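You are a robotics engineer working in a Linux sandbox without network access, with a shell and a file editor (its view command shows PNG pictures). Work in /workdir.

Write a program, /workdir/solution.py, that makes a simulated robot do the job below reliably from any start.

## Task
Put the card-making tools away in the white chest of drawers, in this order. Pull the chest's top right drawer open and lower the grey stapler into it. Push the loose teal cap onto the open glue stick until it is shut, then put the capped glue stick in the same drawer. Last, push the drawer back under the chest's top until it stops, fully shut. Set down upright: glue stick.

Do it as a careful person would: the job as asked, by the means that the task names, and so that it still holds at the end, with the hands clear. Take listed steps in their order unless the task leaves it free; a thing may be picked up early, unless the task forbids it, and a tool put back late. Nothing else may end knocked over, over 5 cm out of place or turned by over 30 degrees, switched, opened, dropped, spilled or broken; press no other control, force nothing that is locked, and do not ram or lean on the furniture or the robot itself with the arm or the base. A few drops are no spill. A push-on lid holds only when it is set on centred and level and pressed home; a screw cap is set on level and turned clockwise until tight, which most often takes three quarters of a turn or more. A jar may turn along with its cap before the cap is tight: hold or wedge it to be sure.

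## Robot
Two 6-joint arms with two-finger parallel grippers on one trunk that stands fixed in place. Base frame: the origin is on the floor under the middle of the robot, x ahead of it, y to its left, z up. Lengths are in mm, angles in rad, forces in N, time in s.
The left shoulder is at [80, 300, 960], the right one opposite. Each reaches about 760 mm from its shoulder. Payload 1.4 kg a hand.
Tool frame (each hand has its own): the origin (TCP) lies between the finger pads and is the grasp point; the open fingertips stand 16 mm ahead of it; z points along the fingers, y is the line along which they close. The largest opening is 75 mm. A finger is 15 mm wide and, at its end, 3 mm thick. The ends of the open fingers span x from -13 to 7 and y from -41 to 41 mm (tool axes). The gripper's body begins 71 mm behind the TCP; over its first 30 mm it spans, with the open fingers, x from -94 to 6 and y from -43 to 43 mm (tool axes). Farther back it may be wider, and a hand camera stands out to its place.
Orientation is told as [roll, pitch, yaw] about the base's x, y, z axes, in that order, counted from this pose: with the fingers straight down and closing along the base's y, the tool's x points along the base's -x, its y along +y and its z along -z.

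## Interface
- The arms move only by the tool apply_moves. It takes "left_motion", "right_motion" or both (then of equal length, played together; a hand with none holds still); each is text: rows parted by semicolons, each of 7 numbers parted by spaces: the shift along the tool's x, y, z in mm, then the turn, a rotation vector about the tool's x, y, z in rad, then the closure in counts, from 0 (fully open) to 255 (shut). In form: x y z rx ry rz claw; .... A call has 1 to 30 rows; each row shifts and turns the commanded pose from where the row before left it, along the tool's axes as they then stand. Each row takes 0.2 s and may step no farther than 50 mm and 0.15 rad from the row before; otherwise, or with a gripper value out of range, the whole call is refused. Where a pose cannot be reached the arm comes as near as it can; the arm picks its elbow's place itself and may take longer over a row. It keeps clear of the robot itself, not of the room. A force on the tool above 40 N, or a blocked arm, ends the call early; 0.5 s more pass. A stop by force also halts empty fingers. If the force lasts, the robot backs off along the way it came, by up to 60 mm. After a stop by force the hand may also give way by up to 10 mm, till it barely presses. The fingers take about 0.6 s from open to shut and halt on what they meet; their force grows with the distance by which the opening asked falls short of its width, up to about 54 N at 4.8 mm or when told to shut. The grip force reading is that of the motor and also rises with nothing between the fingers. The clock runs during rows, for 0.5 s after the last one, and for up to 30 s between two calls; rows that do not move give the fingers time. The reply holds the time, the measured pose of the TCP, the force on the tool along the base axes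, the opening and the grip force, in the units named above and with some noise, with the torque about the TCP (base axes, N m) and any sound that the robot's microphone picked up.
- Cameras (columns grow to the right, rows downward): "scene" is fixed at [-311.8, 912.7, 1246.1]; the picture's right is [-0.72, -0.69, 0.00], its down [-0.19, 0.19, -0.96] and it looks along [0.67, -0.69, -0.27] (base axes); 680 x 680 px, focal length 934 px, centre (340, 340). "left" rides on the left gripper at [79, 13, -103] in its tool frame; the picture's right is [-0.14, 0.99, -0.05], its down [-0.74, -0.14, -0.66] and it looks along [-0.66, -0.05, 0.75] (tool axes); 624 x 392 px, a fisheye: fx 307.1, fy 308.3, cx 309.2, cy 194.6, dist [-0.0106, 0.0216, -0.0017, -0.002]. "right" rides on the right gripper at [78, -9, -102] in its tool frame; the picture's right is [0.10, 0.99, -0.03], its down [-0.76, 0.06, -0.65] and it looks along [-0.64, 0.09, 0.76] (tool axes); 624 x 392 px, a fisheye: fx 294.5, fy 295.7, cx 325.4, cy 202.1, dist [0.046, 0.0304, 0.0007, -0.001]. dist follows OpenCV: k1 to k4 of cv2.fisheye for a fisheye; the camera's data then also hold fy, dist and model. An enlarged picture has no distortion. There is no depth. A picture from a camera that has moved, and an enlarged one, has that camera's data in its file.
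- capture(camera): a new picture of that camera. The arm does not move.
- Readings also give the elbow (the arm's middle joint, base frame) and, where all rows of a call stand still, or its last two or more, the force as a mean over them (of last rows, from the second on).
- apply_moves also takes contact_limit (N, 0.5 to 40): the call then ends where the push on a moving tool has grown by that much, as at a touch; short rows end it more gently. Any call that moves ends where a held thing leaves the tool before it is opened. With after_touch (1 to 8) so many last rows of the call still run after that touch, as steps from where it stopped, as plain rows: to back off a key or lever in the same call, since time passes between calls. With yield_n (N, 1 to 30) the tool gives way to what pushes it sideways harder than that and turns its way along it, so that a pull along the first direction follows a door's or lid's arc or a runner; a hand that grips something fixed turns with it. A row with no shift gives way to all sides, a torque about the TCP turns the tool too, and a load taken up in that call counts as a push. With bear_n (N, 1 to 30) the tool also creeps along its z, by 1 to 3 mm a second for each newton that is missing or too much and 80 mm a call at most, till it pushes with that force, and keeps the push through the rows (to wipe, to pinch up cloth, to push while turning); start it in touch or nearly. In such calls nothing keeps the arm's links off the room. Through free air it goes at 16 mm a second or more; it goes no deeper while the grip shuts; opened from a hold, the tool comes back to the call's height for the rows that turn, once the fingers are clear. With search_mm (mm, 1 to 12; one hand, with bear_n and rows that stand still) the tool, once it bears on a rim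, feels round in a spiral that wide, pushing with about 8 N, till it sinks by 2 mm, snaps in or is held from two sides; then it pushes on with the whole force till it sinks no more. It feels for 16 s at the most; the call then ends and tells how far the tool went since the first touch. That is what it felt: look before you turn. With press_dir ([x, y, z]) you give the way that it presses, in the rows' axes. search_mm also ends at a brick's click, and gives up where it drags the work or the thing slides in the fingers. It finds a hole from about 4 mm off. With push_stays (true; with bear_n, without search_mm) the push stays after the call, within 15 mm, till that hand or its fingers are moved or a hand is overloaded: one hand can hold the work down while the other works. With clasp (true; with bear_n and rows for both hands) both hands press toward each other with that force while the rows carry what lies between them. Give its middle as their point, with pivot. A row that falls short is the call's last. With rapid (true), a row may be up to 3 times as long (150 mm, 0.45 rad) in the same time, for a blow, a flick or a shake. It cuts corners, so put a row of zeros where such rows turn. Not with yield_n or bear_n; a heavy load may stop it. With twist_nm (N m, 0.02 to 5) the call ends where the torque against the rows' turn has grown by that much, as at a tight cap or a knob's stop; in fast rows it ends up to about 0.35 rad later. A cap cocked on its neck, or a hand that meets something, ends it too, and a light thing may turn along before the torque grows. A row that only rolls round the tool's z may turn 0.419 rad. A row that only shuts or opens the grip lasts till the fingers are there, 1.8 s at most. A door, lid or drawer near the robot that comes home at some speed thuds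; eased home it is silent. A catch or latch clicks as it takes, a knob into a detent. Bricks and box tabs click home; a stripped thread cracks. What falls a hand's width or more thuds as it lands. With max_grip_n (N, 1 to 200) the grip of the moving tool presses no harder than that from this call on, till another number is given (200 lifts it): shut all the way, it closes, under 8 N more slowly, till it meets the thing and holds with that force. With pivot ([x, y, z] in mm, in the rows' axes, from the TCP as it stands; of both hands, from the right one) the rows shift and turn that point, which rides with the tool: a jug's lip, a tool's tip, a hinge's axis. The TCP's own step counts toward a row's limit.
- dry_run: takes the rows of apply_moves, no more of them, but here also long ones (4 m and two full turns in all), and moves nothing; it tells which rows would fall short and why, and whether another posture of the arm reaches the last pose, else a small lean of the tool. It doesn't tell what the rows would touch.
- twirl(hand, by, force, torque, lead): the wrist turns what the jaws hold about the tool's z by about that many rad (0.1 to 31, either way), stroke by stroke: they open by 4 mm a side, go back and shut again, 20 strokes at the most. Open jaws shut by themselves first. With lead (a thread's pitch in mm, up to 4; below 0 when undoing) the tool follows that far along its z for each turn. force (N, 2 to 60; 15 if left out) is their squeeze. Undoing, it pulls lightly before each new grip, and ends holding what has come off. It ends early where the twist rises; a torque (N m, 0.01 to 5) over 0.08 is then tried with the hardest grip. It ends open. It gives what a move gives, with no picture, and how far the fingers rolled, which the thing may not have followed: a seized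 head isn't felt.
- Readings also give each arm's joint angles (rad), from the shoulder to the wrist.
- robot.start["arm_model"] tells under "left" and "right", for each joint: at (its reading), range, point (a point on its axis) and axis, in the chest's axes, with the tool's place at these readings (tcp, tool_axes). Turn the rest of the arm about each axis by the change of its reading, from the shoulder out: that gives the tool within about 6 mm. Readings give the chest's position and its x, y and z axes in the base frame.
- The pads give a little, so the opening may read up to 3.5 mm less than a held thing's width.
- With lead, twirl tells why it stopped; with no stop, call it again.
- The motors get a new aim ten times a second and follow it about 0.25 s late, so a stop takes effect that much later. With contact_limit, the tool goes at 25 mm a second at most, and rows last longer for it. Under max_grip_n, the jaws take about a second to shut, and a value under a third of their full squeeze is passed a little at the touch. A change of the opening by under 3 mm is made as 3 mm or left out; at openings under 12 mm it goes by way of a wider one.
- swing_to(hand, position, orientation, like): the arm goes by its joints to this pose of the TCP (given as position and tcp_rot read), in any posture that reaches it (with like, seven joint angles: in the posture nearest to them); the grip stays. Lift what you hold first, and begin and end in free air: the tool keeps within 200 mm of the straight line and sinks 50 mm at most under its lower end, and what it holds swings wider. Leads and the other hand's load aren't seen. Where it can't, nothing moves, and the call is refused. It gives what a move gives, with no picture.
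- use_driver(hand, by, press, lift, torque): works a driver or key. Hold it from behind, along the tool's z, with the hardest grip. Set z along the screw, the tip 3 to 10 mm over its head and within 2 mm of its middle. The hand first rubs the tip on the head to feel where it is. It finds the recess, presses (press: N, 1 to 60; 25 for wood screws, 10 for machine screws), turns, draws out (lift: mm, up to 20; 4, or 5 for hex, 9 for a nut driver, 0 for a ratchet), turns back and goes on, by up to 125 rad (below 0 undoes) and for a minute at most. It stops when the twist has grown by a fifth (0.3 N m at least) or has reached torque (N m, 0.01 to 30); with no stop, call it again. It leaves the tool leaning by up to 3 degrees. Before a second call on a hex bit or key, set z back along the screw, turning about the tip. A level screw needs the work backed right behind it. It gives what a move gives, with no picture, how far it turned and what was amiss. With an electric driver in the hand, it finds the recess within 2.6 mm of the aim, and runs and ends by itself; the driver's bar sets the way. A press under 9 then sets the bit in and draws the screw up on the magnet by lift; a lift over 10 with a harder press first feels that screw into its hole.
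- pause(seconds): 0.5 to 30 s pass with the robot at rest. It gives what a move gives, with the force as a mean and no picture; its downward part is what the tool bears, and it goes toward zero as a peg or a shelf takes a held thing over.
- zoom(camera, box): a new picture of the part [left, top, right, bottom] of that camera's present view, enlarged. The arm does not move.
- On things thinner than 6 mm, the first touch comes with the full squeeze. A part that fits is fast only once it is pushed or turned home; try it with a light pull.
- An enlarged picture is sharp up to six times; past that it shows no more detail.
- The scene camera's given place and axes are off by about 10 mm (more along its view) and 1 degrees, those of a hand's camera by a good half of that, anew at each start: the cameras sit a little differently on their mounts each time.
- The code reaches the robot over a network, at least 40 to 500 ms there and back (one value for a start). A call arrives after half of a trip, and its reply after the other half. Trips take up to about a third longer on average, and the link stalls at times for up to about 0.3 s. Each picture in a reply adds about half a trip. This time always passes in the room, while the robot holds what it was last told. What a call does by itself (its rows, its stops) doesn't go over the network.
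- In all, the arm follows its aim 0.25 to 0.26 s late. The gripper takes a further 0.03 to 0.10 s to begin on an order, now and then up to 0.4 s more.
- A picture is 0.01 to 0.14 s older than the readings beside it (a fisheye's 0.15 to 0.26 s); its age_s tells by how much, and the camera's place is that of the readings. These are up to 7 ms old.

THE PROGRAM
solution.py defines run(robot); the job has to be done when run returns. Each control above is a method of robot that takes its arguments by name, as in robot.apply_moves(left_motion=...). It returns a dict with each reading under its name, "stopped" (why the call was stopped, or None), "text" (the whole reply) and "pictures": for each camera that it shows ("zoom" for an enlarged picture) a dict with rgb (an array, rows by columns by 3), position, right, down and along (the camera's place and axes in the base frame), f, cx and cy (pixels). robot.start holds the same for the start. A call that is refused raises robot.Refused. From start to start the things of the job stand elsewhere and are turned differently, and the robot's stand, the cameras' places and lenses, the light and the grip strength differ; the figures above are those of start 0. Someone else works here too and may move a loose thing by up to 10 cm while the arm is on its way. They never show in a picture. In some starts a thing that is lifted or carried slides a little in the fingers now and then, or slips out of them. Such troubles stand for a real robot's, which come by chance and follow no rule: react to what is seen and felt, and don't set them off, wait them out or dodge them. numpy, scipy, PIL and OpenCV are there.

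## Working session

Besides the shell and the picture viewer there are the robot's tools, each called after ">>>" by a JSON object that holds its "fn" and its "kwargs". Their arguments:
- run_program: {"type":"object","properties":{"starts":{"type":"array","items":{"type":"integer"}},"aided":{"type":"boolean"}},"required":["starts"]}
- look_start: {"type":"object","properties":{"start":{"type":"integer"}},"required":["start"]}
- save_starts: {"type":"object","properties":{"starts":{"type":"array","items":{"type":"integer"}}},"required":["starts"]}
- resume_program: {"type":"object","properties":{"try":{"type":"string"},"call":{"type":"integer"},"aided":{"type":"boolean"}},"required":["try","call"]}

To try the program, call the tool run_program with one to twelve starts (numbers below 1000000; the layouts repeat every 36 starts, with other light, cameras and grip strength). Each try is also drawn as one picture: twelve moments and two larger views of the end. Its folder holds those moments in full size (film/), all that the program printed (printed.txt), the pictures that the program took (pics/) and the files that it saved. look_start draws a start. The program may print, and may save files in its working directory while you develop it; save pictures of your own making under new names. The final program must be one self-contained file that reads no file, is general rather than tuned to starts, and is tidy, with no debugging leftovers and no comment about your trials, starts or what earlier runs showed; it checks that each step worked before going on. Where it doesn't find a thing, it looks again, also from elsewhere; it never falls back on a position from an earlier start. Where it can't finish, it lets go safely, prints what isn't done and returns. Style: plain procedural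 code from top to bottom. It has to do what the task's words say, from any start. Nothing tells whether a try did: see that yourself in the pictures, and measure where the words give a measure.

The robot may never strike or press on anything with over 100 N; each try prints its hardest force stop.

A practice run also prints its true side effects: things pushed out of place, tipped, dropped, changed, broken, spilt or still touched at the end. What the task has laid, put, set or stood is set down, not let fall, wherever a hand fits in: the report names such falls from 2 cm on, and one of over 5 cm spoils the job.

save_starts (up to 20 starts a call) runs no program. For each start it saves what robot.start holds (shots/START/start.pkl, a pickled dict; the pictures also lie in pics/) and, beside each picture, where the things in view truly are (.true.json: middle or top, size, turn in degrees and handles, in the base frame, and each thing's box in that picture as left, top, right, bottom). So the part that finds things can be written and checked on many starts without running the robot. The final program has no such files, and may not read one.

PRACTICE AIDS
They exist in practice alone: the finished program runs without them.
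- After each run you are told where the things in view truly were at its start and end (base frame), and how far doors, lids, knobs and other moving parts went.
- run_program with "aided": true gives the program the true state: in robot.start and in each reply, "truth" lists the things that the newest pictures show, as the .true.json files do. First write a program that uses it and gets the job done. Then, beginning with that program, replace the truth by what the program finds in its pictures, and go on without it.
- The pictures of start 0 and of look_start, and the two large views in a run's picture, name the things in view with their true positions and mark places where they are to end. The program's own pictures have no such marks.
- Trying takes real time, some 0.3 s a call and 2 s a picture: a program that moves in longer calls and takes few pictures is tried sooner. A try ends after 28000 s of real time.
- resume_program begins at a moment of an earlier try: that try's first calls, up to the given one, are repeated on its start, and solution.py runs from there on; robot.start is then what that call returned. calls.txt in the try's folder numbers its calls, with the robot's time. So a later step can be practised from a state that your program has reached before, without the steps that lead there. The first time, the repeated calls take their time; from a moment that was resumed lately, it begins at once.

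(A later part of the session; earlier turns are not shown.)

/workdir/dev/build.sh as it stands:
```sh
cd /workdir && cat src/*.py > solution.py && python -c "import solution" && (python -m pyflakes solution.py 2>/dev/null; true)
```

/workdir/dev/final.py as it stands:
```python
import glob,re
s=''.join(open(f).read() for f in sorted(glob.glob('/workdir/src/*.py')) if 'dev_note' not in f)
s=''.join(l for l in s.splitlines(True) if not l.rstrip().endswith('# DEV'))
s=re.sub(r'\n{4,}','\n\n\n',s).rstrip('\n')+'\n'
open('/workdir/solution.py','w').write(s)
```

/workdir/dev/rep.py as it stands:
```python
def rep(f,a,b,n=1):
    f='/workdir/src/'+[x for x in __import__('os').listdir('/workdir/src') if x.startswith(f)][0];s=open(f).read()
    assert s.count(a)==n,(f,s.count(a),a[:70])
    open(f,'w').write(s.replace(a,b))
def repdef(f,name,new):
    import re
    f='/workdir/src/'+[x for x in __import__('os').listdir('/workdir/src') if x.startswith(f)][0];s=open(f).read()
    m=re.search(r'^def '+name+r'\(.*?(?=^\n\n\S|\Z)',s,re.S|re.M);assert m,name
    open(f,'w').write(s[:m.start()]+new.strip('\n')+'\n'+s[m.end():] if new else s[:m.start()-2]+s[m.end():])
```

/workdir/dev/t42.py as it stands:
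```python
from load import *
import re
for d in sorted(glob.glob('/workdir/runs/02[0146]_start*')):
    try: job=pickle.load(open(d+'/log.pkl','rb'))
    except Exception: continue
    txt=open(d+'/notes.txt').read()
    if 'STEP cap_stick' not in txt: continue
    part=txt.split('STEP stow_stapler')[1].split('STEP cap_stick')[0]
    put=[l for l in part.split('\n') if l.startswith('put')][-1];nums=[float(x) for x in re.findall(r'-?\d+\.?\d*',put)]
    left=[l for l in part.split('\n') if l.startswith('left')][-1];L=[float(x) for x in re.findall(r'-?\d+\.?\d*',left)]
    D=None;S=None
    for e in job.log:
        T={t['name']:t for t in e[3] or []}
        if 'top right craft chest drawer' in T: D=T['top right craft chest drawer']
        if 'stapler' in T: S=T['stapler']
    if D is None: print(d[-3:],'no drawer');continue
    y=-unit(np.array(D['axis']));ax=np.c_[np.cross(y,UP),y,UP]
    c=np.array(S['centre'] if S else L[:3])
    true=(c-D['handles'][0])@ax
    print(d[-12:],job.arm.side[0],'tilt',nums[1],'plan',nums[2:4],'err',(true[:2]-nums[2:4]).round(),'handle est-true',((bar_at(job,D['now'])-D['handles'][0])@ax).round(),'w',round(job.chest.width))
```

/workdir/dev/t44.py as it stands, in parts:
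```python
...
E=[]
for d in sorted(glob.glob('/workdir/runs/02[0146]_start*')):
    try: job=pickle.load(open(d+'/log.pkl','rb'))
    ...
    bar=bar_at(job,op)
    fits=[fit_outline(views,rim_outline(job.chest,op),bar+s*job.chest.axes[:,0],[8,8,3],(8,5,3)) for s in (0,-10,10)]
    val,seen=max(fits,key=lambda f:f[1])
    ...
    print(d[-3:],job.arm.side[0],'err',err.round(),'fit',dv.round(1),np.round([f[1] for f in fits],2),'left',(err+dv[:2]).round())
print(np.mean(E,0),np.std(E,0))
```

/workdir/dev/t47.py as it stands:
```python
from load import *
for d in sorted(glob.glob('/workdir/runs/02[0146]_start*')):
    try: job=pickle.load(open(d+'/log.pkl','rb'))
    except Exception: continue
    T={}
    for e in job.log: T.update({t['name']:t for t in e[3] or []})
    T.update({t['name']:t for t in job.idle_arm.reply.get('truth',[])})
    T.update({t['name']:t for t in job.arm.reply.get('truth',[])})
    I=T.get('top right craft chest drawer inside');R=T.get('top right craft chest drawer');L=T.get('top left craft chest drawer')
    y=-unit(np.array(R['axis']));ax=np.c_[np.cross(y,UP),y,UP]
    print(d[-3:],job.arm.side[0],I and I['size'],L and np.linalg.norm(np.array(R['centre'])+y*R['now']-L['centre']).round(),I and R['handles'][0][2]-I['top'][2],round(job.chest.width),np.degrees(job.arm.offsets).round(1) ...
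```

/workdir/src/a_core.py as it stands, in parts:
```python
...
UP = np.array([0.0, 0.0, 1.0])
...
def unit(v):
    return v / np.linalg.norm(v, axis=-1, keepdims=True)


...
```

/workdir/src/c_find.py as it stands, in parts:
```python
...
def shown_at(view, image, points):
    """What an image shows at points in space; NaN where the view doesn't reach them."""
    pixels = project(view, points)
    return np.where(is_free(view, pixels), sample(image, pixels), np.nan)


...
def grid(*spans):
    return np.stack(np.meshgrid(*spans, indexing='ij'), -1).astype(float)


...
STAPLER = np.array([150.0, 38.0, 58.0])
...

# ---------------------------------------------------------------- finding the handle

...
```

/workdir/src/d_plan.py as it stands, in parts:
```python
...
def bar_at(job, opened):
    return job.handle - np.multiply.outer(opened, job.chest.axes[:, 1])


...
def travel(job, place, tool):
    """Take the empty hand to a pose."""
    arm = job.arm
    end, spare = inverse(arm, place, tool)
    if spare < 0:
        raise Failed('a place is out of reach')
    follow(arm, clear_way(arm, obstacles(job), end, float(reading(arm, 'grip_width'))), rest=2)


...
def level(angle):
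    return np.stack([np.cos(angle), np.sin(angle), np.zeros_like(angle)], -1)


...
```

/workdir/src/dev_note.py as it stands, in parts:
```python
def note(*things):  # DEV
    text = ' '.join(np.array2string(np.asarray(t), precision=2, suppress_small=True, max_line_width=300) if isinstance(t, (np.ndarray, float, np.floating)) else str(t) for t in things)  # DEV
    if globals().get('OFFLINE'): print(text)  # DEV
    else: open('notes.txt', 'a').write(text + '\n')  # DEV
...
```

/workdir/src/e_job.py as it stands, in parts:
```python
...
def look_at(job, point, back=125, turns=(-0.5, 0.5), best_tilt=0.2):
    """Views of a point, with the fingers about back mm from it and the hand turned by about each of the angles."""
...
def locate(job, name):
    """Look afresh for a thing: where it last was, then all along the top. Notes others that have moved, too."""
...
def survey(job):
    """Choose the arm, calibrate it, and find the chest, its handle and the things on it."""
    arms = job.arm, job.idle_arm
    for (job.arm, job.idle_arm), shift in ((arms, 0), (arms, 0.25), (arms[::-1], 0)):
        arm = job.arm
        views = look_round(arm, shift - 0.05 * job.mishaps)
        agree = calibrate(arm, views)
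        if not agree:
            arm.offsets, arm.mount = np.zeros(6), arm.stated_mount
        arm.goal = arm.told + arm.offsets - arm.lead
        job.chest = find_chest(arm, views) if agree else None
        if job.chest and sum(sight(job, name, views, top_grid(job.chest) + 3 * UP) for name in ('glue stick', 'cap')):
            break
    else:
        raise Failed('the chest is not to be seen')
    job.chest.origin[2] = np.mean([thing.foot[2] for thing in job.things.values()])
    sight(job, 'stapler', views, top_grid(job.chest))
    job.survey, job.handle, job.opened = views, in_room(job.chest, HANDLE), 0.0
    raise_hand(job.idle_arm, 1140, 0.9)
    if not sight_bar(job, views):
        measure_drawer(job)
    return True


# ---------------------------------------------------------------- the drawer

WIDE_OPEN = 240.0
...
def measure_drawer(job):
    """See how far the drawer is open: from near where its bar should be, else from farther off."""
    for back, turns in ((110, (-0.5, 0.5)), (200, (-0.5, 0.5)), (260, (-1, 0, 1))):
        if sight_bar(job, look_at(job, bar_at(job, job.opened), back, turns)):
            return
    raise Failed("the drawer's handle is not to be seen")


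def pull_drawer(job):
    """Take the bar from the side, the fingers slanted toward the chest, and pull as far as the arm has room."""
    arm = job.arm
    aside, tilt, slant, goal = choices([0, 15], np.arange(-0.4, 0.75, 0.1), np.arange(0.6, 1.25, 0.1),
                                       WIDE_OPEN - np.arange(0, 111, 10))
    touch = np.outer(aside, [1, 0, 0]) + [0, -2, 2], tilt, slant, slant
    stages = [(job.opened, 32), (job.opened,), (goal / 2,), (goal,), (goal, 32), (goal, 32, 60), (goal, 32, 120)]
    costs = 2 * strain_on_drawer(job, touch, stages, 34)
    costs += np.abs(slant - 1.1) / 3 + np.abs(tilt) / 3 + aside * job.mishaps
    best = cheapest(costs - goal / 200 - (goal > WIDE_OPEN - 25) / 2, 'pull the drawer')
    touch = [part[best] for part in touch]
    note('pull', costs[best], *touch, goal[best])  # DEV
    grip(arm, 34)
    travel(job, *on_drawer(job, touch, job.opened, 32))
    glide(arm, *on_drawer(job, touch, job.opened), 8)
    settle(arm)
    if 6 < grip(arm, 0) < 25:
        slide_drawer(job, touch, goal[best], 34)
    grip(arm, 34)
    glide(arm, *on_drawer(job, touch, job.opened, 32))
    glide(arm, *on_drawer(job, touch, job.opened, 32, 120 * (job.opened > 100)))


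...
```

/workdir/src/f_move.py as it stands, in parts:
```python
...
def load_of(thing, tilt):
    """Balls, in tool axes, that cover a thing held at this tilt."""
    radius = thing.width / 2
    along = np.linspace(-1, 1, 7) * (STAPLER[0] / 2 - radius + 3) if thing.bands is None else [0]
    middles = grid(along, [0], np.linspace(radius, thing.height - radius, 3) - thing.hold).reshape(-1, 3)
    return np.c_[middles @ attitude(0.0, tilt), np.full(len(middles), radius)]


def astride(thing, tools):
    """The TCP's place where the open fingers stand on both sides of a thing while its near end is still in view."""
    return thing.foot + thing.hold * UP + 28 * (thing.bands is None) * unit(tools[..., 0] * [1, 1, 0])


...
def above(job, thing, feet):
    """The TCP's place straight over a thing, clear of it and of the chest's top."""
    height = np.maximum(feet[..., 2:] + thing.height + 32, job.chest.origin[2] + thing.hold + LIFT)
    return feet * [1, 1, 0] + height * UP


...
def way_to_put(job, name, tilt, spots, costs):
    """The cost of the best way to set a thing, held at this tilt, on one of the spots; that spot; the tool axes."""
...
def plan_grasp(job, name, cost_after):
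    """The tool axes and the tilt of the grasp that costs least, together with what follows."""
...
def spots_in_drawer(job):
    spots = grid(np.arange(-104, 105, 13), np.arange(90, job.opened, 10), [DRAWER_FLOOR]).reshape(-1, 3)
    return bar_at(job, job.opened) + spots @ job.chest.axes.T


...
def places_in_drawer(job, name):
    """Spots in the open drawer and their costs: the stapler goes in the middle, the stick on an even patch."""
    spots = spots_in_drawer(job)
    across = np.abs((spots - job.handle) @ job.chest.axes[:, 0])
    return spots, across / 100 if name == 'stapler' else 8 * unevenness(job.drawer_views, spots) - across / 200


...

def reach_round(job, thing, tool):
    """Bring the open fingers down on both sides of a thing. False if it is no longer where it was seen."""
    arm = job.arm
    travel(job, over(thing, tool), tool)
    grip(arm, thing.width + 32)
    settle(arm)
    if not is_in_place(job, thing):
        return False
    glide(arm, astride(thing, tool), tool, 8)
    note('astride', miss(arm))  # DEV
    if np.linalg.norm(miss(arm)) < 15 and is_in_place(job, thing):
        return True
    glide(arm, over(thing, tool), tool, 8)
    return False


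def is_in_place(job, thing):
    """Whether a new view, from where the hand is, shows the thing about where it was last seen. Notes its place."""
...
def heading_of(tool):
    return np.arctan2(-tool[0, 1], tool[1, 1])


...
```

```bash
cd /workdir/dev && sed -i 's/02\[0146\]/02[146]/' t47.py && python t47.py | sed -E 's/ +/ /g; s/\[ /[/g'
```

```text
106 l [269.0, 344.0] 358.0 49.0 722 [0. 0.5 0.4 0.2 -0.3 1.4] [-10. 5. 2.]
107 l [269.0, 344.0] 357.0 49.0 733 [0. -0.1 -0. 2.7 -1.2 -1.1] [-1. 2. -4.]
109 l [269.0, 344.0] 358.0 49.0 725 [0. 0.3 0. 0.7 0.5 2.1] [-3. -1. 4.]
116 l [269.0, 344.0] 358.0 49.0 724 [0. 0.2 -0.3 2.7 2.2 -5.1] [-1. -5. 1.]
117 l [269.0, 344.0] 359.0 50.0 734 [0. 0.2 0.1 -3.2 2.7 0.2] [-1. -2. -3.]
118 l [269.0, 344.0] 358.0 49.0 716 [0. 0.6 0. 3.5 1.9 2.2] [-2. 4. -6.]
119 l [269.0, 344.0] 358.0 49.0 727 [0. 0.5 -0.1 0.8 -1.7 0.7] [3. -1. 7.]
120 r [269.0, 344.0] 358.0 49.0 742 [0. 0.2 -0.4 3.5 2.2 -0.6] [4. -1. -2.]
123 r [269.0, 344.0] 358.0 50.0 740 [0. 0.5 0.1 3. 0.5 2.1] [9. 0. -7.]
128 r [269.0, 344.0] 359.0 49.0 740 [0. 0.2 0.4 -2.4 1.3 -1.6] [-2. -5. -3.]
129 r [269.0, 344.0] 357.0 50.0 739 [0. 0.3 0.2 -1. -0.5 4. ] [5. -3. -4.]
133 l [269.0, 344.0] 358.0 50.0 738 [0. 0.8 0.1 -0.3 -1.3 1.2] [5. 2. 7.]
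134 r None 359.0 None 737 [0. 0. -0.4 0. -0. -1. ] [4. 1. -3.]
135 l [269.0, 344.0] 358.0 49.0 729 [0. 0.4 0.3 2.2 -0. -3.8] [-3. 7. -8.]
136 r [269.0, 344.0] 359.0 49.0 736 [0. 0.5 -0.2 -1.1 1.7 0.2] [1. 2. -0.]
137 l [269.0, 344.0] 358.0 50.0 741 [0. 0.5 0.4 -0.7 2.7 1.3] [-8. 3. -3.]
138 l [269.0, 344.0] 357.0 49.0 730 [0. 0.6 -0. -2.1 0.5 -1.9] [-3. 3. 3.]
139 l [269.0, 344.0] 357.0 50.0 742 [0. 0.2 0.1 -1.1 0.4 -1.9] [1. 2. -1.]
140 l [269.0, 344.0] 358.0 50.0 719 [0. 0.7 -0.4 -2.1 2.2 2.8] [0. 3. -2.]
141 l [269.0, 344.0] 359.0 49.0 721 [0. 0.7 -0.1 4.5 -1.3 -1.3] [1. 1. -11.]
149 r [269.0, 344.0] 357.0 50.0 732 [0. 0.7 0.2 -1.5 0.5 1. ] [13. -2. -12.]
153 l [269.0, 344.0] None 50.0 732 [0. 0.3 0. -3.1 2.6 0.1] [1. 4. 3.]
```

```bash
cd /workdir/dev && sed -i 's/bar+s\*job.chest.axes\[:,0\],\[8,8,3\],(8,5,3)) for s in (0,-10,10)\]/bar+s*job.chest.axes[:,0]+z*UP,[8,8,8],(8,5,3)) for s in (-7,7) for z in (0,-12)]/; s/02\[0146\]/02[146]/' t44.py && python t44.py | sed -E 's/ +/ /g; s/\[ /[/g'; cd ..; for d in runs/02[146]_start*; do echo -n "${d##*start}: $(sed -n '/STEP stow_stapler/,/STEP cap_stick/p' $d/notes.txt | grep -E '^feel' | tail -1 | awk '{print $NF=="]"?$(NF-1):$NF}') "; done
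```

```text
106 l err [-8. -0.] fit [10. 0.7 -9.5] [0.71 0.72 0.78 0.78] left [2. 0.]
107 l err [-5. 5.] fit [2.4 1.7 -5.6] [0.73 0.89 0.9 0.9 ] left [-3. 7.]
109 l err [-3. 1.] fit [-6.2 3.6 -2.8] [0.74 0.73 0.64 0.69] left [-9. 5.]
116 l err [-4. 3.] fit [-1.7 3. -4.7] [0.82 0.81 0.74 0.74] left [-5. 6.]
117 l err [-3. 1.] fit [4.6 0.7 -8.9] [0.99 1. 1. 1. ] left [2. 2.]
118 l err [-10. 1.] fit [12.4 3.9 -4.3] [0.68 0.7 0.83 0.84] left [2. 4.]
119 l err [-7. 1.] fit [7.3 0.8 -10.2] [0.54 0.54 0.95 0.95] left [-0. 2.]
120 r err [7. -8.] fit [-5.4 0.6 -3.8] [0.94 0.94 0.45 0.94] left [1. -7.]
123 r err [7. 12.] fit [-8.5 -2.5 0.2] [0.91 0.92 0.41 0.41] left [-2. 9.]
128 r err [3. 2.] fit [-9. -3.3 1.7] [0.9 0.89 0.28 0.89] left [-6. -1.]
129 r err [1. 5.] fit [-8.3 -1.8 2.1] [0.92 0.92 0.45 0.39] left [-7. 3.]
133 l err [-8. -3.] fit [6.3 6.7 -15.8] [0.33 0.63 0.24 0.72] left [-2. 4.]
134 r err [7. -7.] fit [-5.8 3.3 -6.1] [0.95 0.95 0.95 0.96] left [1. -3.]
135 l err [-0. -7.] fit [6. 0.4 -8.1] [0.99 0.84 0.98 0.98] left [6. -6.]
136 r err [17. 15.] fit [-11.2 -5.2 -1.4] [0.94 0.94 0.38 0.3 ] left [6. 10.]
137 l err [-5. -3.] fit [6.3 7.6 -14.5] [0.67 0.7 0.57 0.79] left [1. 5.]
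138 l err [-6. -0.] fit [-3.4 3.2 -2.4] [0.78 0.78 0.73 0.73] left [-9. 3.]
139 l err [-2. -13.] fit [2.8 7.1 -10.8] [0.73 0.92 0.86 0.92] left [1. -6.]
140 l err [-10. -0.] fit [12.3 1.4 -11.5] [0.71 0.72 0.81 0.82] left [3. 1.]
141 l err [-9. 1.] fit [12.1 -0.2 -10.3] [0.75 0.74 0.88 0.85] left [3. 1.]
149 r err [9. 1.] fit [-10. -0.1 -2.3] [0.86 0.86 0.38 0.34] left [-1. 1.]
[-1.41 0.35 -0.78 1.85] [7.1 6.1 4.3 4.62]
106: 6.7] 107: 6.6] 109: 12.9] 116: 13. 117: -4.2] 118: 3.6] 119: 5.2] 120: 8.5] 123: 15.2] 128: 5.7] 129: 9.9] 133: -2.2] 134: 7.2] 135: 6.5] 136: 15.1] 137: -6.5] 138: 1.4] 139: 2.6] 140: 2.3] 141: 2.7] 149: 8.9] 153:  
```

```bash
cd /workdir/dev && cat >> ../src/c_find.py <<'EOF'


def drawer_shift(views, chest, bar, opened):
    """How far to the right of where they are expected the light rims of the open drawer lie, or None."""
    rims = [(np.linspace([x, 75, 57], [x, opened + 10, 57], 14), [6.5, 0, 0]) for x in (-140.5, 140.5)]
    rims += [(np.linspace([-170, 45, 84], [170, 45, 84], 14), [0, 10, 0])]
    shifts = grid(np.arange(-22, 23, 2), np.arange(-14, 15, 2), np.arange(-22, 15, 2)).reshape(-1, 1, 3)
    ridges = []
    for view in views:
        for rim, half in rims:
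            across = np.multiply.outer([-1.5, -0.5, 0.5, 1.5], half)[:, None, None]
            light = np.log(shown_at(view, view.light, bar + (rim + shifts + across) @ chest.axes.T) + 0.07)
            ridges.append(np.tanh(5 * np.minimum(light[1] - light[0], light[2] - light[3])))
    ridge = np.nansum(ridges, (0, 2)) / np.maximum(np.isfinite(ridges).sum((0, 2)), 30)
    note('rims', shifts[ridge.argmax(), 0], ridge.max(), ridge[np.abs(shifts[:, 0, 0] - shifts[ridge.argmax(), 0, 0]) > 9].max())  # DEV
    return shifts[ridge.argmax(), 0, 0] if ridge.max() > 0.45 else None
EOF
python - <<'EOF'
s=open('t44.py').read()
i=s.index("    fits=[");j=s.index("print(np.mean")
s=s[:i]+"""    print(d[-3:],job.arm.side[0],'err',err.round(),end=' ');t=time.time()
    dx=drawer_shift(views,job.chest,bar,op);E.append([err[0],err[0]+dx,time.time()-t])
print(np.array(E)[:,1].round())
"""+s[j:]
open('t48.py','w').write(s)
EOF
python t48.py | sed -E 's/ +/ /g; s/\[ /[/g'
```

```text
106 l err [-8. -0.] rims [10. -2. -10.] 0.85 0.48
107 l err [-5. 5.] rims [4. 0. -6.] 0.82 0.45
109 l err [-3. 1.] rims [6. 0. -10.] 0.77 0.57
116 l err [-4. 3.] rims [6. 2. -10.] 0.82 0.63
117 l err [-3. 1.] rims [6. 2. -10.] 0.96 0.63
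118 l err [-10. 1.] rims [10. 2. -10.] 0.65 0.43
119 l err [-7. 1.] rims [6. 2. -10.] 0.95 0.47
120 r err [7. -8.] rims [-6. 2. -4.] 0.89 0.44
123 r err [7. 12.] rims [-8. -6. 2.] 0.93 0.51
128 r err [3. 2.] rims [-8. -8. 2.] 0.89 0.35
129 r err [1. 5.] rims [-10. -4. 2.] 0.81 0.38
133 l err [-8. -3.] rims [6. 10. -16.] 0.85 0.48
134 r err [7. -7.] rims [-6. 2. -6.] 0.95 0.44
135 l err [-0. -7.] rims [6. 2. -8.] 0.95 0.63
136 r err [17. 15.] rims [-10. -4. -2.] 0.95 0.48
137 l err [-5. -3.] rims [6. 8. -14.] 0.91 0.51
138 l err [-6. -0.] rims [4. 0. -8.] 0.83 0.58
139 l err [-2. -13.] rims [2. 8. -10.] 0.88 0.56
140 l err [-10. -0.] rims [12. 0. -12.] 0.89 0.56
141 l err [-9. 1.] rims [10. -2. -12.] 0.82 0.44
149 r err [9. 1.] rims [-10. -2. -2.] 0.91 0.45
[2. -1. 3. 2. 3. -0. -1. 1. -1. -5. -9. -2. 1. 6. 7. 1. -2. -0. 2. 1. -1.]
[-1.41 0.31 0.42] [7.1 3.29 0.02]
```

```bash
cd /workdir/dev && python - <<'EOF'
from rep import *
rep('e_','''def pull_drawer(job):''','''def centre_drawer(job):
    """Refine the open drawer's place to the side, by views of its rims from above."""
    for back in (170, 240):
        views = look_at(job, spots_in_drawer(job).mean(0), back, best_tilt=0.0)
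        shift = drawer_shift(views, job.chest, bar_at(job, job.opened), job.opened)
        if shift is not None:
            job.handle = job.handle + shift * job.chest.axes[:, 0]
            return


def pull_drawer(job):''')
rep('e_','''    measure_drawer(job)
    return job.opened > WIDE_OPEN - 45
''','''    measure_drawer(job)
    if job.opened < WIDE_OPEN - 45:
        return False
    centre_drawer(job)
    return True
''')
rep('c_',"finding the handle","finding the drawer")
rep('f_','''    return thing.foot + thing.hold * UP + 28 * (thing.bands is None) * unit(tools[..., 0] * [1, 1, 0])
''','''    along = level(thing.yaw) if thing.bands is None else np.zeros(3)
    return thing.foot + thing.hold * UP + 42 * np.sign(tools[..., 0] @ along)[..., None] * along
''')
rep('f_','''    arm = job.arm
    for _ in range(4):
        thing = locate(job, name)
        tool, tilt = plan_grasp(job, name, cost_after)
        if reach_round(job, thing, tool):
''','''    arm, feet = job.arm, []
    for _ in range(5):
        thing = locate(job, name)
        feet.append(thing.foot)
        tool, tilt = plan_grasp(job, name, cost_after)
        if reach_round(job, thing, tool, sure=len(feet) > 2 and np.ptp(feet[-3:], axis=0).max() < 8):
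''')
rep('f_','''def reach_round(job, thing, tool):
    """Bring the open fingers down on both sides of a thing. False if it is no longer where it was seen."""
''','''def reach_round(job, thing, tool, sure):
    """Bring the open fingers down on both sides of a thing. False if it is no longer where it was seen.

    sure: it has been found there time after time, which outweighs a single view that doesn't show it.
    """
''')
rep('f_',"    if not is_in_place(job, thing):\n","    if not (is_in_place(job, thing) or sure):\n")
rep('f_',"< 15 and is_in_place(job, thing):","< 15 and (is_in_place(job, thing) or sure):")
EOF
sh build.sh
```

```text
(no output)
```

>>> {"fn": "run_program", "kwargs": {"starts": [153,149,154,155,156,157], "aided": true}}

```text
start 153: the program ran to its end; ended at 415 s after 260 calls; force stops 0; side effects: none; picture: runs/029_start153/film.png
truly, at the start (base frame, mm): top right craft chest drawer middle [746.0, 416.0, 724.0], slid to 0.0 (shut 0.0, open 333.0); stapler middle [500.0, 557.0, 863.0], turned 61.0 degrees; glue stick middle [416.0, 740.0, 890.0], turned 147.0 degrees; paper offcut middle [78.0, 672.0, 787.0], its own corners [[39.0, 625.0, 787.0], [133.0, 699.0, 787.0], [117.0, 719.0, 787.0], [23.0, 644.0, 787.0]], 100% lying open; glue stick cap middle [353.0, 667.0, 863.0], turned -40.0 degrees; dye pump middle [240.0, 831.0, 941.0], slid to -0.0 (shut 0.0, open 13.0); card blank middle [76.0, 795.0, 787.0], its own corners [[3.0, 804.0, 787.0], [92.0, 724.0, 787.0], [149.0, 787.0, 787.0], [59.0, 867.0, 787.0]], 100% lying open; walnut dye bottle middle [246.0, 843.0, 848.0], turned -27.0 degrees; tea bag pocket middle [-13.0, 729.0, 787.0], its own corners [[-28.0, 679.0, 787.0], [38.0, 725.0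, 787.0], [1.0, 779.0, 787.0], [-65.0, 734.0, 787.0]], 100% lying open; tea bag pocket middle [-19.0, 864.0, 787.0], its own corners [[-69.0, 876.0, 787.0], [-22.0, 812.0, 787.0], [32.0, 851.0, 787.0], [-16.0, 915.0, 787.0]], 100% lying open; tea jug middle [311.0, 940.0, 837.0], turned 74.0 degrees; tea bag pocket middle [-90.0, 801.0, 787.0], its own corners [[-142.0, 796.0, 787.0], [-75.0, 751.0, 787.0], [-39.0, 806.0, 787.0], [-105.0, 851.0, 787.0]], 100% lying open; stapler arm middle [501.0, 558.0, 888.0], turned to -0.0 degrees (shut 0.0, open 9.0); wooden tray middle [131.0, 954.0, 798.0], turned -49.0 degrees; paper offcut middle [15.0, 925.0, 787.0], its own corners [[-15.0, 933.0, 787.0], [35.0, 900.0, 787.0], [46.0, 916.0, 787.0], [-4.0, 950.0, 787.0]], 100% lying open; top left craft chest drawer middle [496.0, 673.0, 724.0], slid to 0.0 (shut 0.0, open 333.0)
truly, at the end (base frame, mm): top right craft chest drawer middle [746.0, 416.0, 724.0], slid to -0.0 (shut 0.0, open 333.0); stapler middle [772.0, 385.0, 710.0], turned -20.0 degrees; glue stick middle [659.0, 473.0, 733.0], turned 57.0 degrees
truly, parts that move: top right craft chest drawer slides from 0 (shut) to 333 (open) mm: 0 at the start, 0 to 237.8 on the way, -0 at the end; dye pump slides from 0 (shut) to 13 (open) mm: -0 at the start, -0 to -0 on the way, -0 at the end; stapler arm turns from 0 (shut) to 9 (open) degrees: -0 at the start, -0 to -0 on the way, -0 at the end; top left craft chest drawer slides from 0 (shut) to 333 (open) mm: 0 at the start, 0 to 0 on the way, 0 at the end; second right craft chest drawer slides from 0 (shut) to 333 (open) mm: 0 at the start, 0 to 0 on the way, 0 at the end; third right craft chest drawer slides from 0 (shut) to 333 (open) mm: 0 at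 the start, 0 to 0 on the way, 0 at the end; hole punch lever turns from 0 (shut) to 16 (open) degrees: -0 at the start, -0 to -0 on the way, -0 at the end; second left craft chest drawer slides from 0 (shut) to 333 (open) mm: 0 at the start, 0 to 0 on the way, 0 at the end

start 149: the program ran to its end; ended at 735 s after 373 calls; force stops 0; side effects: none; picture: runs/029_start149/film.png
truly, at the start (base frame, mm): top right craft chest drawer middle [325.0, -913.0, 720.0], slid to 0.0 (shut 0.0, open 333.0); stapler middle [542.0, -655.0, 859.0], turned 143.0 degrees; glue stick middle [641.0, -522.0, 886.0], turned 23.0 degrees; paper offcut middle [650.0, -276.0, 783.0], its own corners [[607.0, -232.0, 783.0], [671.0, -334.0, 783.0], [692.0, -320.0, 783.0], [629.0, -219.0, 783.0]], 100% lying open; glue stick cap middle [616.0, -566.0, 860.0], turned -140.0 degrees; tea bag pocket middle [717.0, -192.0, 783.0], its own corners [[669.0, -172.0, 783.0], [707.0, -243.0, 783.0], [765.0, -211.0, 783.0], [727.0, -141.0, 783.0]], 100% lying open; stapler arm middle [541.0, -655.0, 884.0], turned to -0.0 degrees (shut 0.0, open 9.0); card blank middle [773.0, -288.0, 783.0], its own corners [[789.0, -216.0, 783.0], [700.0, -296.0, 783.0], [757.0, -359.0, 783.0], [846.0, -279.0, 783.0]], 100% lying open; dye pump middle [798.0, -459.0, 937.0], slid to -0.0 (shut 0.0, open 13.0); tea bag pocket middle [797.0, -123.0, 783.0], its own corners [[797.0, -71.0, 783.0], [746.0, -133.0, 783.0], [796.0, -175.0, 783.0], [848.0, -113.0, 783.0]], 100% lying open; walnut dye bottle middle [810.0, -466.0, 844.0], turned -118.0 degrees
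truly, at the end (base frame, mm): top right craft chest drawer middle [325.0, -913.0, 720.0], slid to -0.0 (shut 0.0, open 333.0); stapler middle [274.0, -943.0, 706.0], turned 61.0 degrees; glue stick middle [321.0, -849.0, 733.0], turned -96.0 degrees
truly, parts that move: top right craft chest drawer slides from 0 (shut) to 333 (open) mm: 0 at the start, 0 to 209.7 on the way, -0 at the end; stapler arm turns from 0 (shut) to 9 (open) degrees: -0 at the start, -0 to -0 on the way, -0 at the end; dye pump slides from 0 (shut) to 13 (open) mm: -0 at the start, -0 to -0 on the way, -0 at the end; second right craft chest drawer slides from 0 (shut) to 333 (open) mm: 0 at the start, 0 to 0 on the way, 0 at the end; top left craft chest drawer slides from 0 (shut) to 333 (open) mm: 0 at the start, 0 to 0 on the way, 0 at the end; third right craft chest drawer slides from 0 (shut) to 333 (open) mm: 0 at the start, 0 to 0 on the way, 0 at the end; brick folder flap turns from 0 (shut) to 178 (open) degrees: -0 at the start, -0 to -0 on the way, -0 at the end; wave folder flap turns from 0 (shut) to 178 (open) degrees: -0 at the start, -0 to -0 on the way, -0 at the end
MISHAP stow_stapler the stapler slid in the fingers

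start 154: the program ran to its end; ended at 397 s after 217 calls; force stops 0; side effects: none; picture: runs/029_start154/film.png
truly, at the start (base frame, mm): top right craft chest drawer middle [664.0, 262.0, 710.0], slid to 0.0 (shut 0.0, open 333.0); stapler middle [441.0, 423.0, 848.0], turned -10.0 degrees; glue stick middle [362.0, 523.0, 874.0], turned 125.0 degrees; stapler arm middle [442.0, 423.0, 873.0], turned to -0.0 degrees (shut 0.0, open 9.0); glue stick cap middle [274.0, 513.0, 849.0], turned -62.0 degrees; top left craft chest drawer middle [416.0, 520.0, 710.0], slid to 0.0 (shut 0.0, open 333.0); dish cloth middle [696.0, 290.0, 833.0], its own corners [[474.0, 286.0, 833.0], [693.0, 77.0, 834.0], [907.0, 293.0, 833.0], [688.0, 501.0, 835.0]], 100% lying open; hole punch lever middle [639.0, 534.0, 887.0], turned to -0.0 degrees (shut 0.0, open 16.0); hole punch middle [646.0, 541.0, 850.0], turned -46.0 degrees; second left craft chest drawer middle [416.0, 520.0, 537.0], slid to 0.0 (shut 0.0, open 333.0); second right craft chest drawer middle [664.0, 262.0, 537.0], slid to 0.0 (shut 0.0, open 333.0)
truly, at the end (base frame, mm): top right craft chest drawer middle [664.0, 262.0, 710.0], slid to -0.0 (shut 0.0, open 333.0); glue stick middle [714.0, 159.0, 718.0], turned 40.0 degrees; top left craft chest drawer middle [416.0, 520.0, 710.0], slid to 0.0 (shut 0.0, open 333.0); hole punch lever middle [639.0, 534.0, 887.0], turned to -0.0 degrees (shut 0.0, open 16.0); dish cloth middle [696.0, 290.0, 833.0], its own corners [[474.0, 286.0, 833.0], [693.0, 77.0, 834.0], [907.0, 293.0, 833.0], [688.0, 501.0, 835.0]], 100% lying open
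truly, parts that move: top right craft chest drawer slides from 0 (shut) to 333 (open) mm: 0 at the start, 0 to 220.3 on the way, -0 at the end; stapler arm turns from 0 (shut) to 9 (open) degrees: -0 at the start, -0 to -0 on the way, -0 at the end; top left craft chest drawer slides from 0 (shut) to 333 (open) mm: 0 at the start, 0 to 0 on the way, 0 at the end; hole punch lever turns from 0 (shut) to 16 (open) degrees: -0 at the start, -0 to -0 on the way, -0 at the end; second left craft chest drawer slides from 0 (shut) to 333 (open) mm: 0 at the start, 0 to 0 on the way, 0 at the end; second right craft chest drawer slides from 0 (shut) to 333 (open) mm: 0 at the start, 0 to 0 on the way, 0 at the end; dye pump slides from 0 (shut) to 13 (open) mm: -0 at the start, -0 to -0 on the way, -0 at the end; third right craft chest drawer slides from 0 (shut) to 333 (open) mm: 0 at the start, 0 to 0 on the way, 0 at the end

start 155: the program ran to its end; ended at 420 s after 254 calls; force stops 0; side effects: none; picture: runs/029_start155/film.png
truly, at the start (base frame, mm): top right craft chest drawer middle [733.0, 450.0, 723.0], slid to 0.0 (shut 0.0, open 333.0); stapler middle [510.0, 567.0, 861.0], turned -1.0 degrees; glue stick middle [457.0, 688.0, 893.0], turned -168.0 degrees; stapler arm middle [511.0, 567.0, 886.0], turned to -0.0 degrees (shut 0.0, open 9.0); glue stick cap middle [348.0, 678.0, 864.0], turned -43.0 degrees
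truly, at the end (base frame, mm): top right craft chest drawer middle [733.0, 450.0, 723.0], slid to -0.0 (shut 0.0, open 333.0); stapler middle [756.0, 421.0, 708.0], turned -17.0 degrees; glue stick middle [634.0, 502.0, 737.0], turned 105.0 degrees
truly, parts that move: top right craft chest drawer slides from 0 (shut) to 333 (open) mm: 0 at the start, 0 to 237.1 on the way, -0 at the end; stapler arm turns from 0 (shut) to 9 (open) degrees: -0 at the start, -0 to -0 on the way, -0 at the end; dye pump slides from 0 (shut) to 13 (open) mm: -0 at the start, -0 to -0 on the way, -0 at the end; top left craft chest drawer slides from 0 (shut) to 333 (open) mm: 0 at the start, 0 to 0 on the way, 0 at the end; second right craft chest drawer slides from 0 (shut) to 333 (open) mm: 0 at the start, 0 to 0 on the way, 0 at the end; third right craft chest drawer slides from 0 (shut) to 333 (open) mm: 0 at the start, 0 to 0 on the way, 0 at the end; hole punch lever turns from 0 (shut) to 16 (open) degrees: -0 at the start, -0 to -0 on the way, -0 at the end; second left craft chest drawer slides from 0 (shut) to 333 (open) mm: 0 at the start, 0 to 0 on the way, 0 at the end

start 156: the program ran to its end; ended at 490 s after 296 calls; force stops 0; side effects: none; picture: runs/029_start156/film.png
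truly, at the start (base frame, mm): top right craft chest drawer middle [373.0, -836.0, 721.0], slid to 0.0 (shut 0.0, open 333.0); stapler middle [510.0, -576.0, 860.0], turned -107.0 degrees; glue stick middle [560.0, -380.0, 887.0], turned -27.0 degrees; tea bag pocket middle [662.0, 38.0, 784.0], its own corners [[651.0, 89.0, 784.0], [614.0, 18.0, 784.0], [673.0, -13.0, 784.0], [709.0, 59.0, 784.0]], 100% lying open; dish cloth middle [405.0, -864.0, 845.0], its own corners [[374.0, -644.0, 845.0], [193.0, -887.0, 846.0], [433.0, -1074.0, 845.0], [614.0, -831.0, 846.0]], 100% lying open; tea bag pocket middle [599.0, -46.0, 784.0], its own corners [[548.0, -37.0, 784.0], [600.0, -98.0, 784.0], [650.0, -55.0, 784.0], [598.0, 6.0, 784.0]], 100% lying open; stapler arm middle [510.0, -577.0, 885.0], turned to -0.0 degrees (shut 0.0, open 9.0); swirl folder flap middle [776.0, 138.0, 786.0], turned to 0.2 degrees (shut 0.0, open 178.0); tea bag pocket middle [776.0, 138.0, 785.0], its own corners [[771.0, 190.0, 785.0], [726.0, 124.0, 785.0], [781.0, 87.0, 785.0], [826.0, 153.0, 785.0]], 100% lying open; swirl embossing folder middle [776.0, 138.0, 785.0], turned -126.0 degrees
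truly, at the end (base frame, mm): top right craft chest drawer middle [373.0, -836.0, 721.0], slid to -0.0 (shut 0.0, open 333.0); stapler middle [331.0, -803.0, 707.0], turned -108.0 degrees; glue stick middle [411.0, -731.0, 731.0], turned -135.0 degrees; paper offcut middle [552.0, -143.0, 784.0], its own corners [[501.0, -109.0, 784.0], [585.0, -195.0, 784.0], [603.0, -177.0, 784.0], [519.0, -92.0, 784.0]], 100% lying open
truly, parts that move: top right craft chest drawer slides from 0 (shut) to 333 (open) mm: 0 at the start, 0 to 206.8 on the way, -0 at the end; stapler arm turns from 0 (shut) to 9 (open) degrees: -0 at the start, -0 to -0 on the way, -0 at the end; swirl folder flap turns from 0 (shut) to 178 (open) degrees: 0.2 at the start, 0.2 to 0.2 on the way, 0.2 at the end; dye pump slides from 0 (shut) to 13 (open) mm: -0 at the start, -0 to -0 on the way, -0 at the end; top left craft chest drawer slides from 0 (shut) to 333 (open) mm: 0 at the start, 0 to 0 on the way, 0 at the end; second right craft chest drawer slides from 0 (shut) to 333 (open) mm: 0 at the start, 0 to 0 on the way, 0 at the end; third right craft chest drawer slides from 0 (shut) to 333 (open) mm: 0 at the start, 0 to 0 on the way, 0 at the end; brick folder flap turns from 0 (shut) to 178 (open) degrees: -0 at the start, -0 to -0 on the way, -0 at the end

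start 157: the program ran to its end; ended at 593 s after 297 calls; force stops 0; side effects: none; picture: runs/029_start157/film.png
truly, at the start (base frame, mm): top right craft chest drawer middle [712.0, 178.0, 714.0], slid to 0.0 (shut 0.0, open 333.0); stapler middle [511.0, 302.0, 852.0], turned 51.0 degrees; glue stick middle [294.0, 471.0, 884.0], turned -111.0 degrees; stapler arm middle [512.0, 303.0, 877.0], turned to -0.0 degrees (shut 0.0, open 9.0); glue stick cap middle [353.0, 465.0, 855.0], turned -61.0 degrees; top left craft chest drawer middle [487.0, 456.0, 714.0], slid to 0.0 (shut 0.0, open 333.0); hole punch lever middle [673.0, 480.0, 891.0], turned to -0.0 degrees (shut 0.0, open 16.0); hole punch middle [681.0, 486.0, 854.0], turned -57.0 degrees; dish cloth middle [747.0, 203.0, 837.0], its own corners [[525.0, 218.0, 837.0], [726.0, -9.0, 838.0], [957.0, 188.0, 837.0], [757.0, 414.0, 839.0]], 100% lying open; walnut dye bottle middle [233.0, 647.0, 837.0], turned -98.0 degrees; dye pump middle [220.0, 649.0, 931.0], slid to -0.0 (shut 0.0, open 13.0); second left craft chest drawer middle [487.0, 456.0, 541.0], slid to 0.0 (shut 0.0, open 333.0); paper offcut middle [71.0, 494.0, 777.0], its own corners [[28.0, 451.0, 777.0], [128.0, 516.0, 777.0], [115.0, 537.0, 777.0], [14.0, 472.0, 777.0]], 100% lying open
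truly, at the end (base frame, mm): top right craft chest drawer middle [712.0, 178.0, 714.0], slid to 0.0 (shut 0.0, open 333.0); stapler middle [750.0, 146.0, 699.0], turned -19.0 degrees; glue stick middle [663.0, 265.0, 727.0], turned -178.0 degrees; dye pump middle [220.0, 649.0, 931.0], slid to -0.0 (shut 0.0, open 13.0); top left craft chest drawer middle [487.0, 456.0, 714.0], slid to 0.0 (shut 0.0, open 333.0); walnut dye bottle middle [233.0, 647.0, 837.0], turned -98.0 degrees
truly, parts that move: top right craft chest drawer slides from 0 (shut) to 333 (open) mm: 0 at the start, 0 to 231.9 on the way, 0 at the end; stapler arm turns from 0 (shut) to 9 (open) degrees: -0 at the start, -0 to 0.2 on the way, -0 at the end; top left craft chest drawer slides from 0 (shut) to 333 (open) mm: 0 at the start, 0 to 0 on the way, 0 at the end; hole punch lever turns from 0 (shut) to 16 (open) degrees: -0 at the start, -0 to -0 on the way, -0 at the end; dye pump slides from 0 (shut) to 13 (open) mm: -0 at the start, -0 to -0 on the way, -0 at the end; second left craft chest drawer slides from 0 (shut) to 333 (open) mm: 0 at the start, 0 to 0 on the way, 0 at the end; swirl folder flap turns from 0 (shut) to 178 (open) degrees: 0.2 at the start, 0.2 to 0.2 on the way, 0.2 at the end; second right craft chest drawer slides from 0 (shut) to 333 (open) mm: 0 at the start, 0 to 0 on the way, 0 at the end
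MISHAP stow_stapler the stapler slid in the fingers
```

```bash
cd /workdir && for d in runs/029_start*; do echo "== ${d##*start}"; sed -n '/^rims/,/STEP cap_stick/p' $d/notes.txt | grep -E '^(rims|in place|astride|put|move|MISHAP|before|IN DR)' | sed -E 's/ +/ /g; s/\[ /[/g' | cut -c1-42 | tr '\n' '|'; echo; done; sed -i 's/02\[0146\]/029/' dev/t42.py; cd dev; python t42.py | cut -c1-70; python final.py; python unused.py; awk 'length>120' ../solution.py
```

```text
== 149
rims [-10. -4. -2.] 0.89 0.4|move stapler 0.7 0.25 1.45|in place [-0.16 0.12 -0.01]|astride [0.44 0.64 -5.95]|in place [-0.6 0.47 -0.05]|before grip [-0.11 0.11 0.29] [542, -655, |MISHAP stow_stapler the stapler slid in th|move stapler 0.5 0.09 1.1|in place None|move stapler 0.7 0.25 1.45|in place [0. -0. 0.]|astride [0.32 0.33 -5.38]|in place [-0.3 0.25 -0.02]|before grip [-0.23 -0.01 -1.33] [544, -661|put 1.2 0.7 [52. 170. -50.] 0.37|IN DRAWER 0.53|
== 153
rims [6. 0. -10.] 0.94 0.62|move stapler 0.5 0.09 0.75|in place [-0.07 -0.13 -0.01]|astride [-0.09 1.04 -1.12]|in place [0.14 0.27 0.01]|before grip [0.07 0.29 -1.35] [500, 557, 8|put 0.66 0.5 [39. 180. -50.] 0.47|IN DRAWER 0.46|
== 154
rims [8. 0. -12.] 0.71 0.41|move stapler 0.2 0. 0.3|in place [0.25 -0.04 0. ]|astride [0.54 0.6 0.25]|in place [-0.38 0.06 -0.01]|before grip [0.45 -0.07 -0.17] [441, 423, |put 0.3 0.2 [13. 160. -50.] 0.44|IN DRAWER 0.56|
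== 155
rims [6. 2. -10.] 0.9 0.59|move stapler 0.4 0.04 0.52|in place [-0.66 0.01 -0.02]|astride [0.33 -1.16 -3.71]|in place [0.47 -0.01 0.01]|before grip [-0.63 -1.09 0.27] [510, 567, |put 0.48 0.4 [39. 180. -50.] 0.47|IN DRAWER 0.46|
== 156
rims [-6. 0. -2.] 0.86 0.46|move stapler 0.1 0.62 0.74|in place [0.09 0.27 -0. ]|astride [0.18 -0.02 -2.94]|in place [-0.7 -2.17 0.05]|before grip [-0.35 -0.06 -1.28] [510, -576|put 0.13 0.1 [0. 140. -50.] 0.35|IN DRAWER 0.5|
== 157
rims [8. 0. -8.] 0.85 0.49|move stapler 0.6 0.16 0.98|in place None|move stapler 0.6 0.16 0.98|in place [-0.41 -0.46 -0.03]|astride [1.22 -0.1 -0.71]|in place [0.75 0.85 0.06]|before grip [-0.46 0.84 -1.54] [557, 335, |put 0.85 0.6 [39. 190. -50.] 0.57|MISHAP stow_stapler the stapler slid in th|move stapler 0.6 0.16 0.98|in place [6.16 3.97 0.32]|astride [-1.91 0.22 -6.01]|in place [0.05 0.03 0. ]|before grip [-0.64 0.98 -1.68] [557, 263, |put 0.82 0.6 [39. 190. -50.] 0.57|IN DRAWER 0.37|
029_start149 r tilt 0.7 plan [52.0, 170.0] err [7. 5.] handle est-true
029_start153 l tilt 0.5 plan [39.0, 180.0] err [ 2. -1.] handle est-tr
029_start154 l tilt 0.2 plan [13.0, 160.0] err [1. 2.] handle est-true
029_start155 l tilt 0.4 plan [39.0, 180.0] err [-3. -0.] handle est-tr
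029_start156 r tilt 0.1 plan [0.0, 140.0] err [ 2. -9.] handle est-tru
029_start157 l tilt 0.6 plan [39.0, 190.0] err [10.  2.] handle est-tr
unused def run
attrs only stored set()
```

```bash
cd /workdir/dev && cat > t49.py <<'EOF'
from load import *
for d in ('029_start149','029_start156','029_start157','024_start123','024_start141','024_start128'):
    job=pickle.load(open('/workdir/runs/'+d+'/log.pkl','rb'))
    txt=open('/workdir/runs/'+d+'/notes.txt').read()
    job.opened=[float(l.split()[1]) for l in txt.split('STEP stow_stapler')[0].split('\n') if l.startswith('bar')][-1]
    job.things={'stapler':job.things['stapler']};job.things['stapler'].hold=32
    out=[]
    for tilt in (0.4,0.5,0.6,0.7,0.8,0.9):
        c,foot,tool=way_to_put(job,'stapler',tilt,*places_in_drawer(job,'stapler'))
        p=(foot-bar_at(job,job.opened))@job.chest.axes
        out.append('%.2f(%d,%d,%.2f)'%(c,round(p[0]),round(p[1]),heading_of(job.chest.axes.T@tool)))
    print(d[-3:],job.opened,*out)
EOF
python t49.py; python - <<'EOF'
from rep import *
rep('f_',"np.arange(-104, 105, 13)","np.arange(-108, 109, 12)")
rep('f_',"(STAPLER[0] / 2 - radius + 3)","(STAPLER[0] / 2 - radius + 6)")
EOF
echo; python t49.py
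```

```text
149 208.0 0.87(39,160,0.39) 1.01(39,170,0.40) 1.20(52,170,0.37) 1.20(52,170,0.37) 1.20(52,170,0.37) inf(-104,90,-0.24)
156 208.5 0.84(39,160,0.30) 0.99(39,170,0.42) 1.15(52,170,0.39) 1.15(52,170,0.39) 1.15(52,170,0.39) inf(-104,90,-0.47)
157 231.0 inf(-104,90,-1.33) 1.49(26,180,0.56) 0.82(39,190,0.57) 0.91(39,190,0.57) 0.94(52,130,-0.53) inf(-104,90,-1.33)
123 208.0 0.70(39,160,0.36) 1.08(39,170,0.37) 1.22(52,170,0.45) 1.31(52,120,-0.41) 1.27(52,180,0.46) inf(-104,90,-0.27)
141 215.5 0.68(39,170,0.35) 0.89(39,170,0.45) 1.07(39,170,0.45) 1.00(52,180,0.46) 1.00(52,180,0.46) inf(-104,90,-1.32)
128 219.5 0.64(39,170,0.38) 0.97(39,140,-0.46) 0.87(39,180,0.49) 1.01(52,180,0.47) 1.01(52,180,0.47) inf(-104,90,-0.39)

149 208.0 0.89(36,160,0.39) 1.07(48,170,0.38) 1.06(48,170,0.38) 1.11(48,170,0.38) 1.24(48,180,0.39) inf(-108,90,-0.23)
156 208.5 1.00(36,170,0.32) 1.05(36,170,0.42) 1.00(48,170,0.40) 1.00(48,170,0.40) 1.16(48,170,0.40) inf(-108,90,-0.46)
157 231.0 inf(-108,90,-1.32) 1.28(24,180,0.56) 0.79(36,190,0.57) 0.86(48,190,0.47) 0.86(48,190,0.47) inf(-108,90,-1.32)
123 208.0 0.82(36,160,0.37) 1.10(48,170,0.36) 1.10(48,170,0.36) 1.21(48,170,0.36) 1.35(48,180,0.37) inf(-108,90,-0.26)
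141 215.5 0.70(36,170,0.45) 0.88(36,170,0.45) 0.98(48,130,-0.43) 0.94(48,180,0.46) 0.87(48,180,0.46) inf(-108,90,-1.32)
128 219.5 0.76(36,170,0.39) 1.03(36,180,0.50) 0.95(48,180,0.48) 0.87(48,180,0.48) 0.92(48,180,0.48) inf(-108,90,-0.38)
```

```bash
cd /workdir/dev && python final.py && python unused.py && cd .. && python -c "import solution" && grep -cE "DEV|note\(|truth|pickle" solution.py; cp solution.py dev/solution_030.py
```

```text
unused def run
attrs only stored set()
0
```

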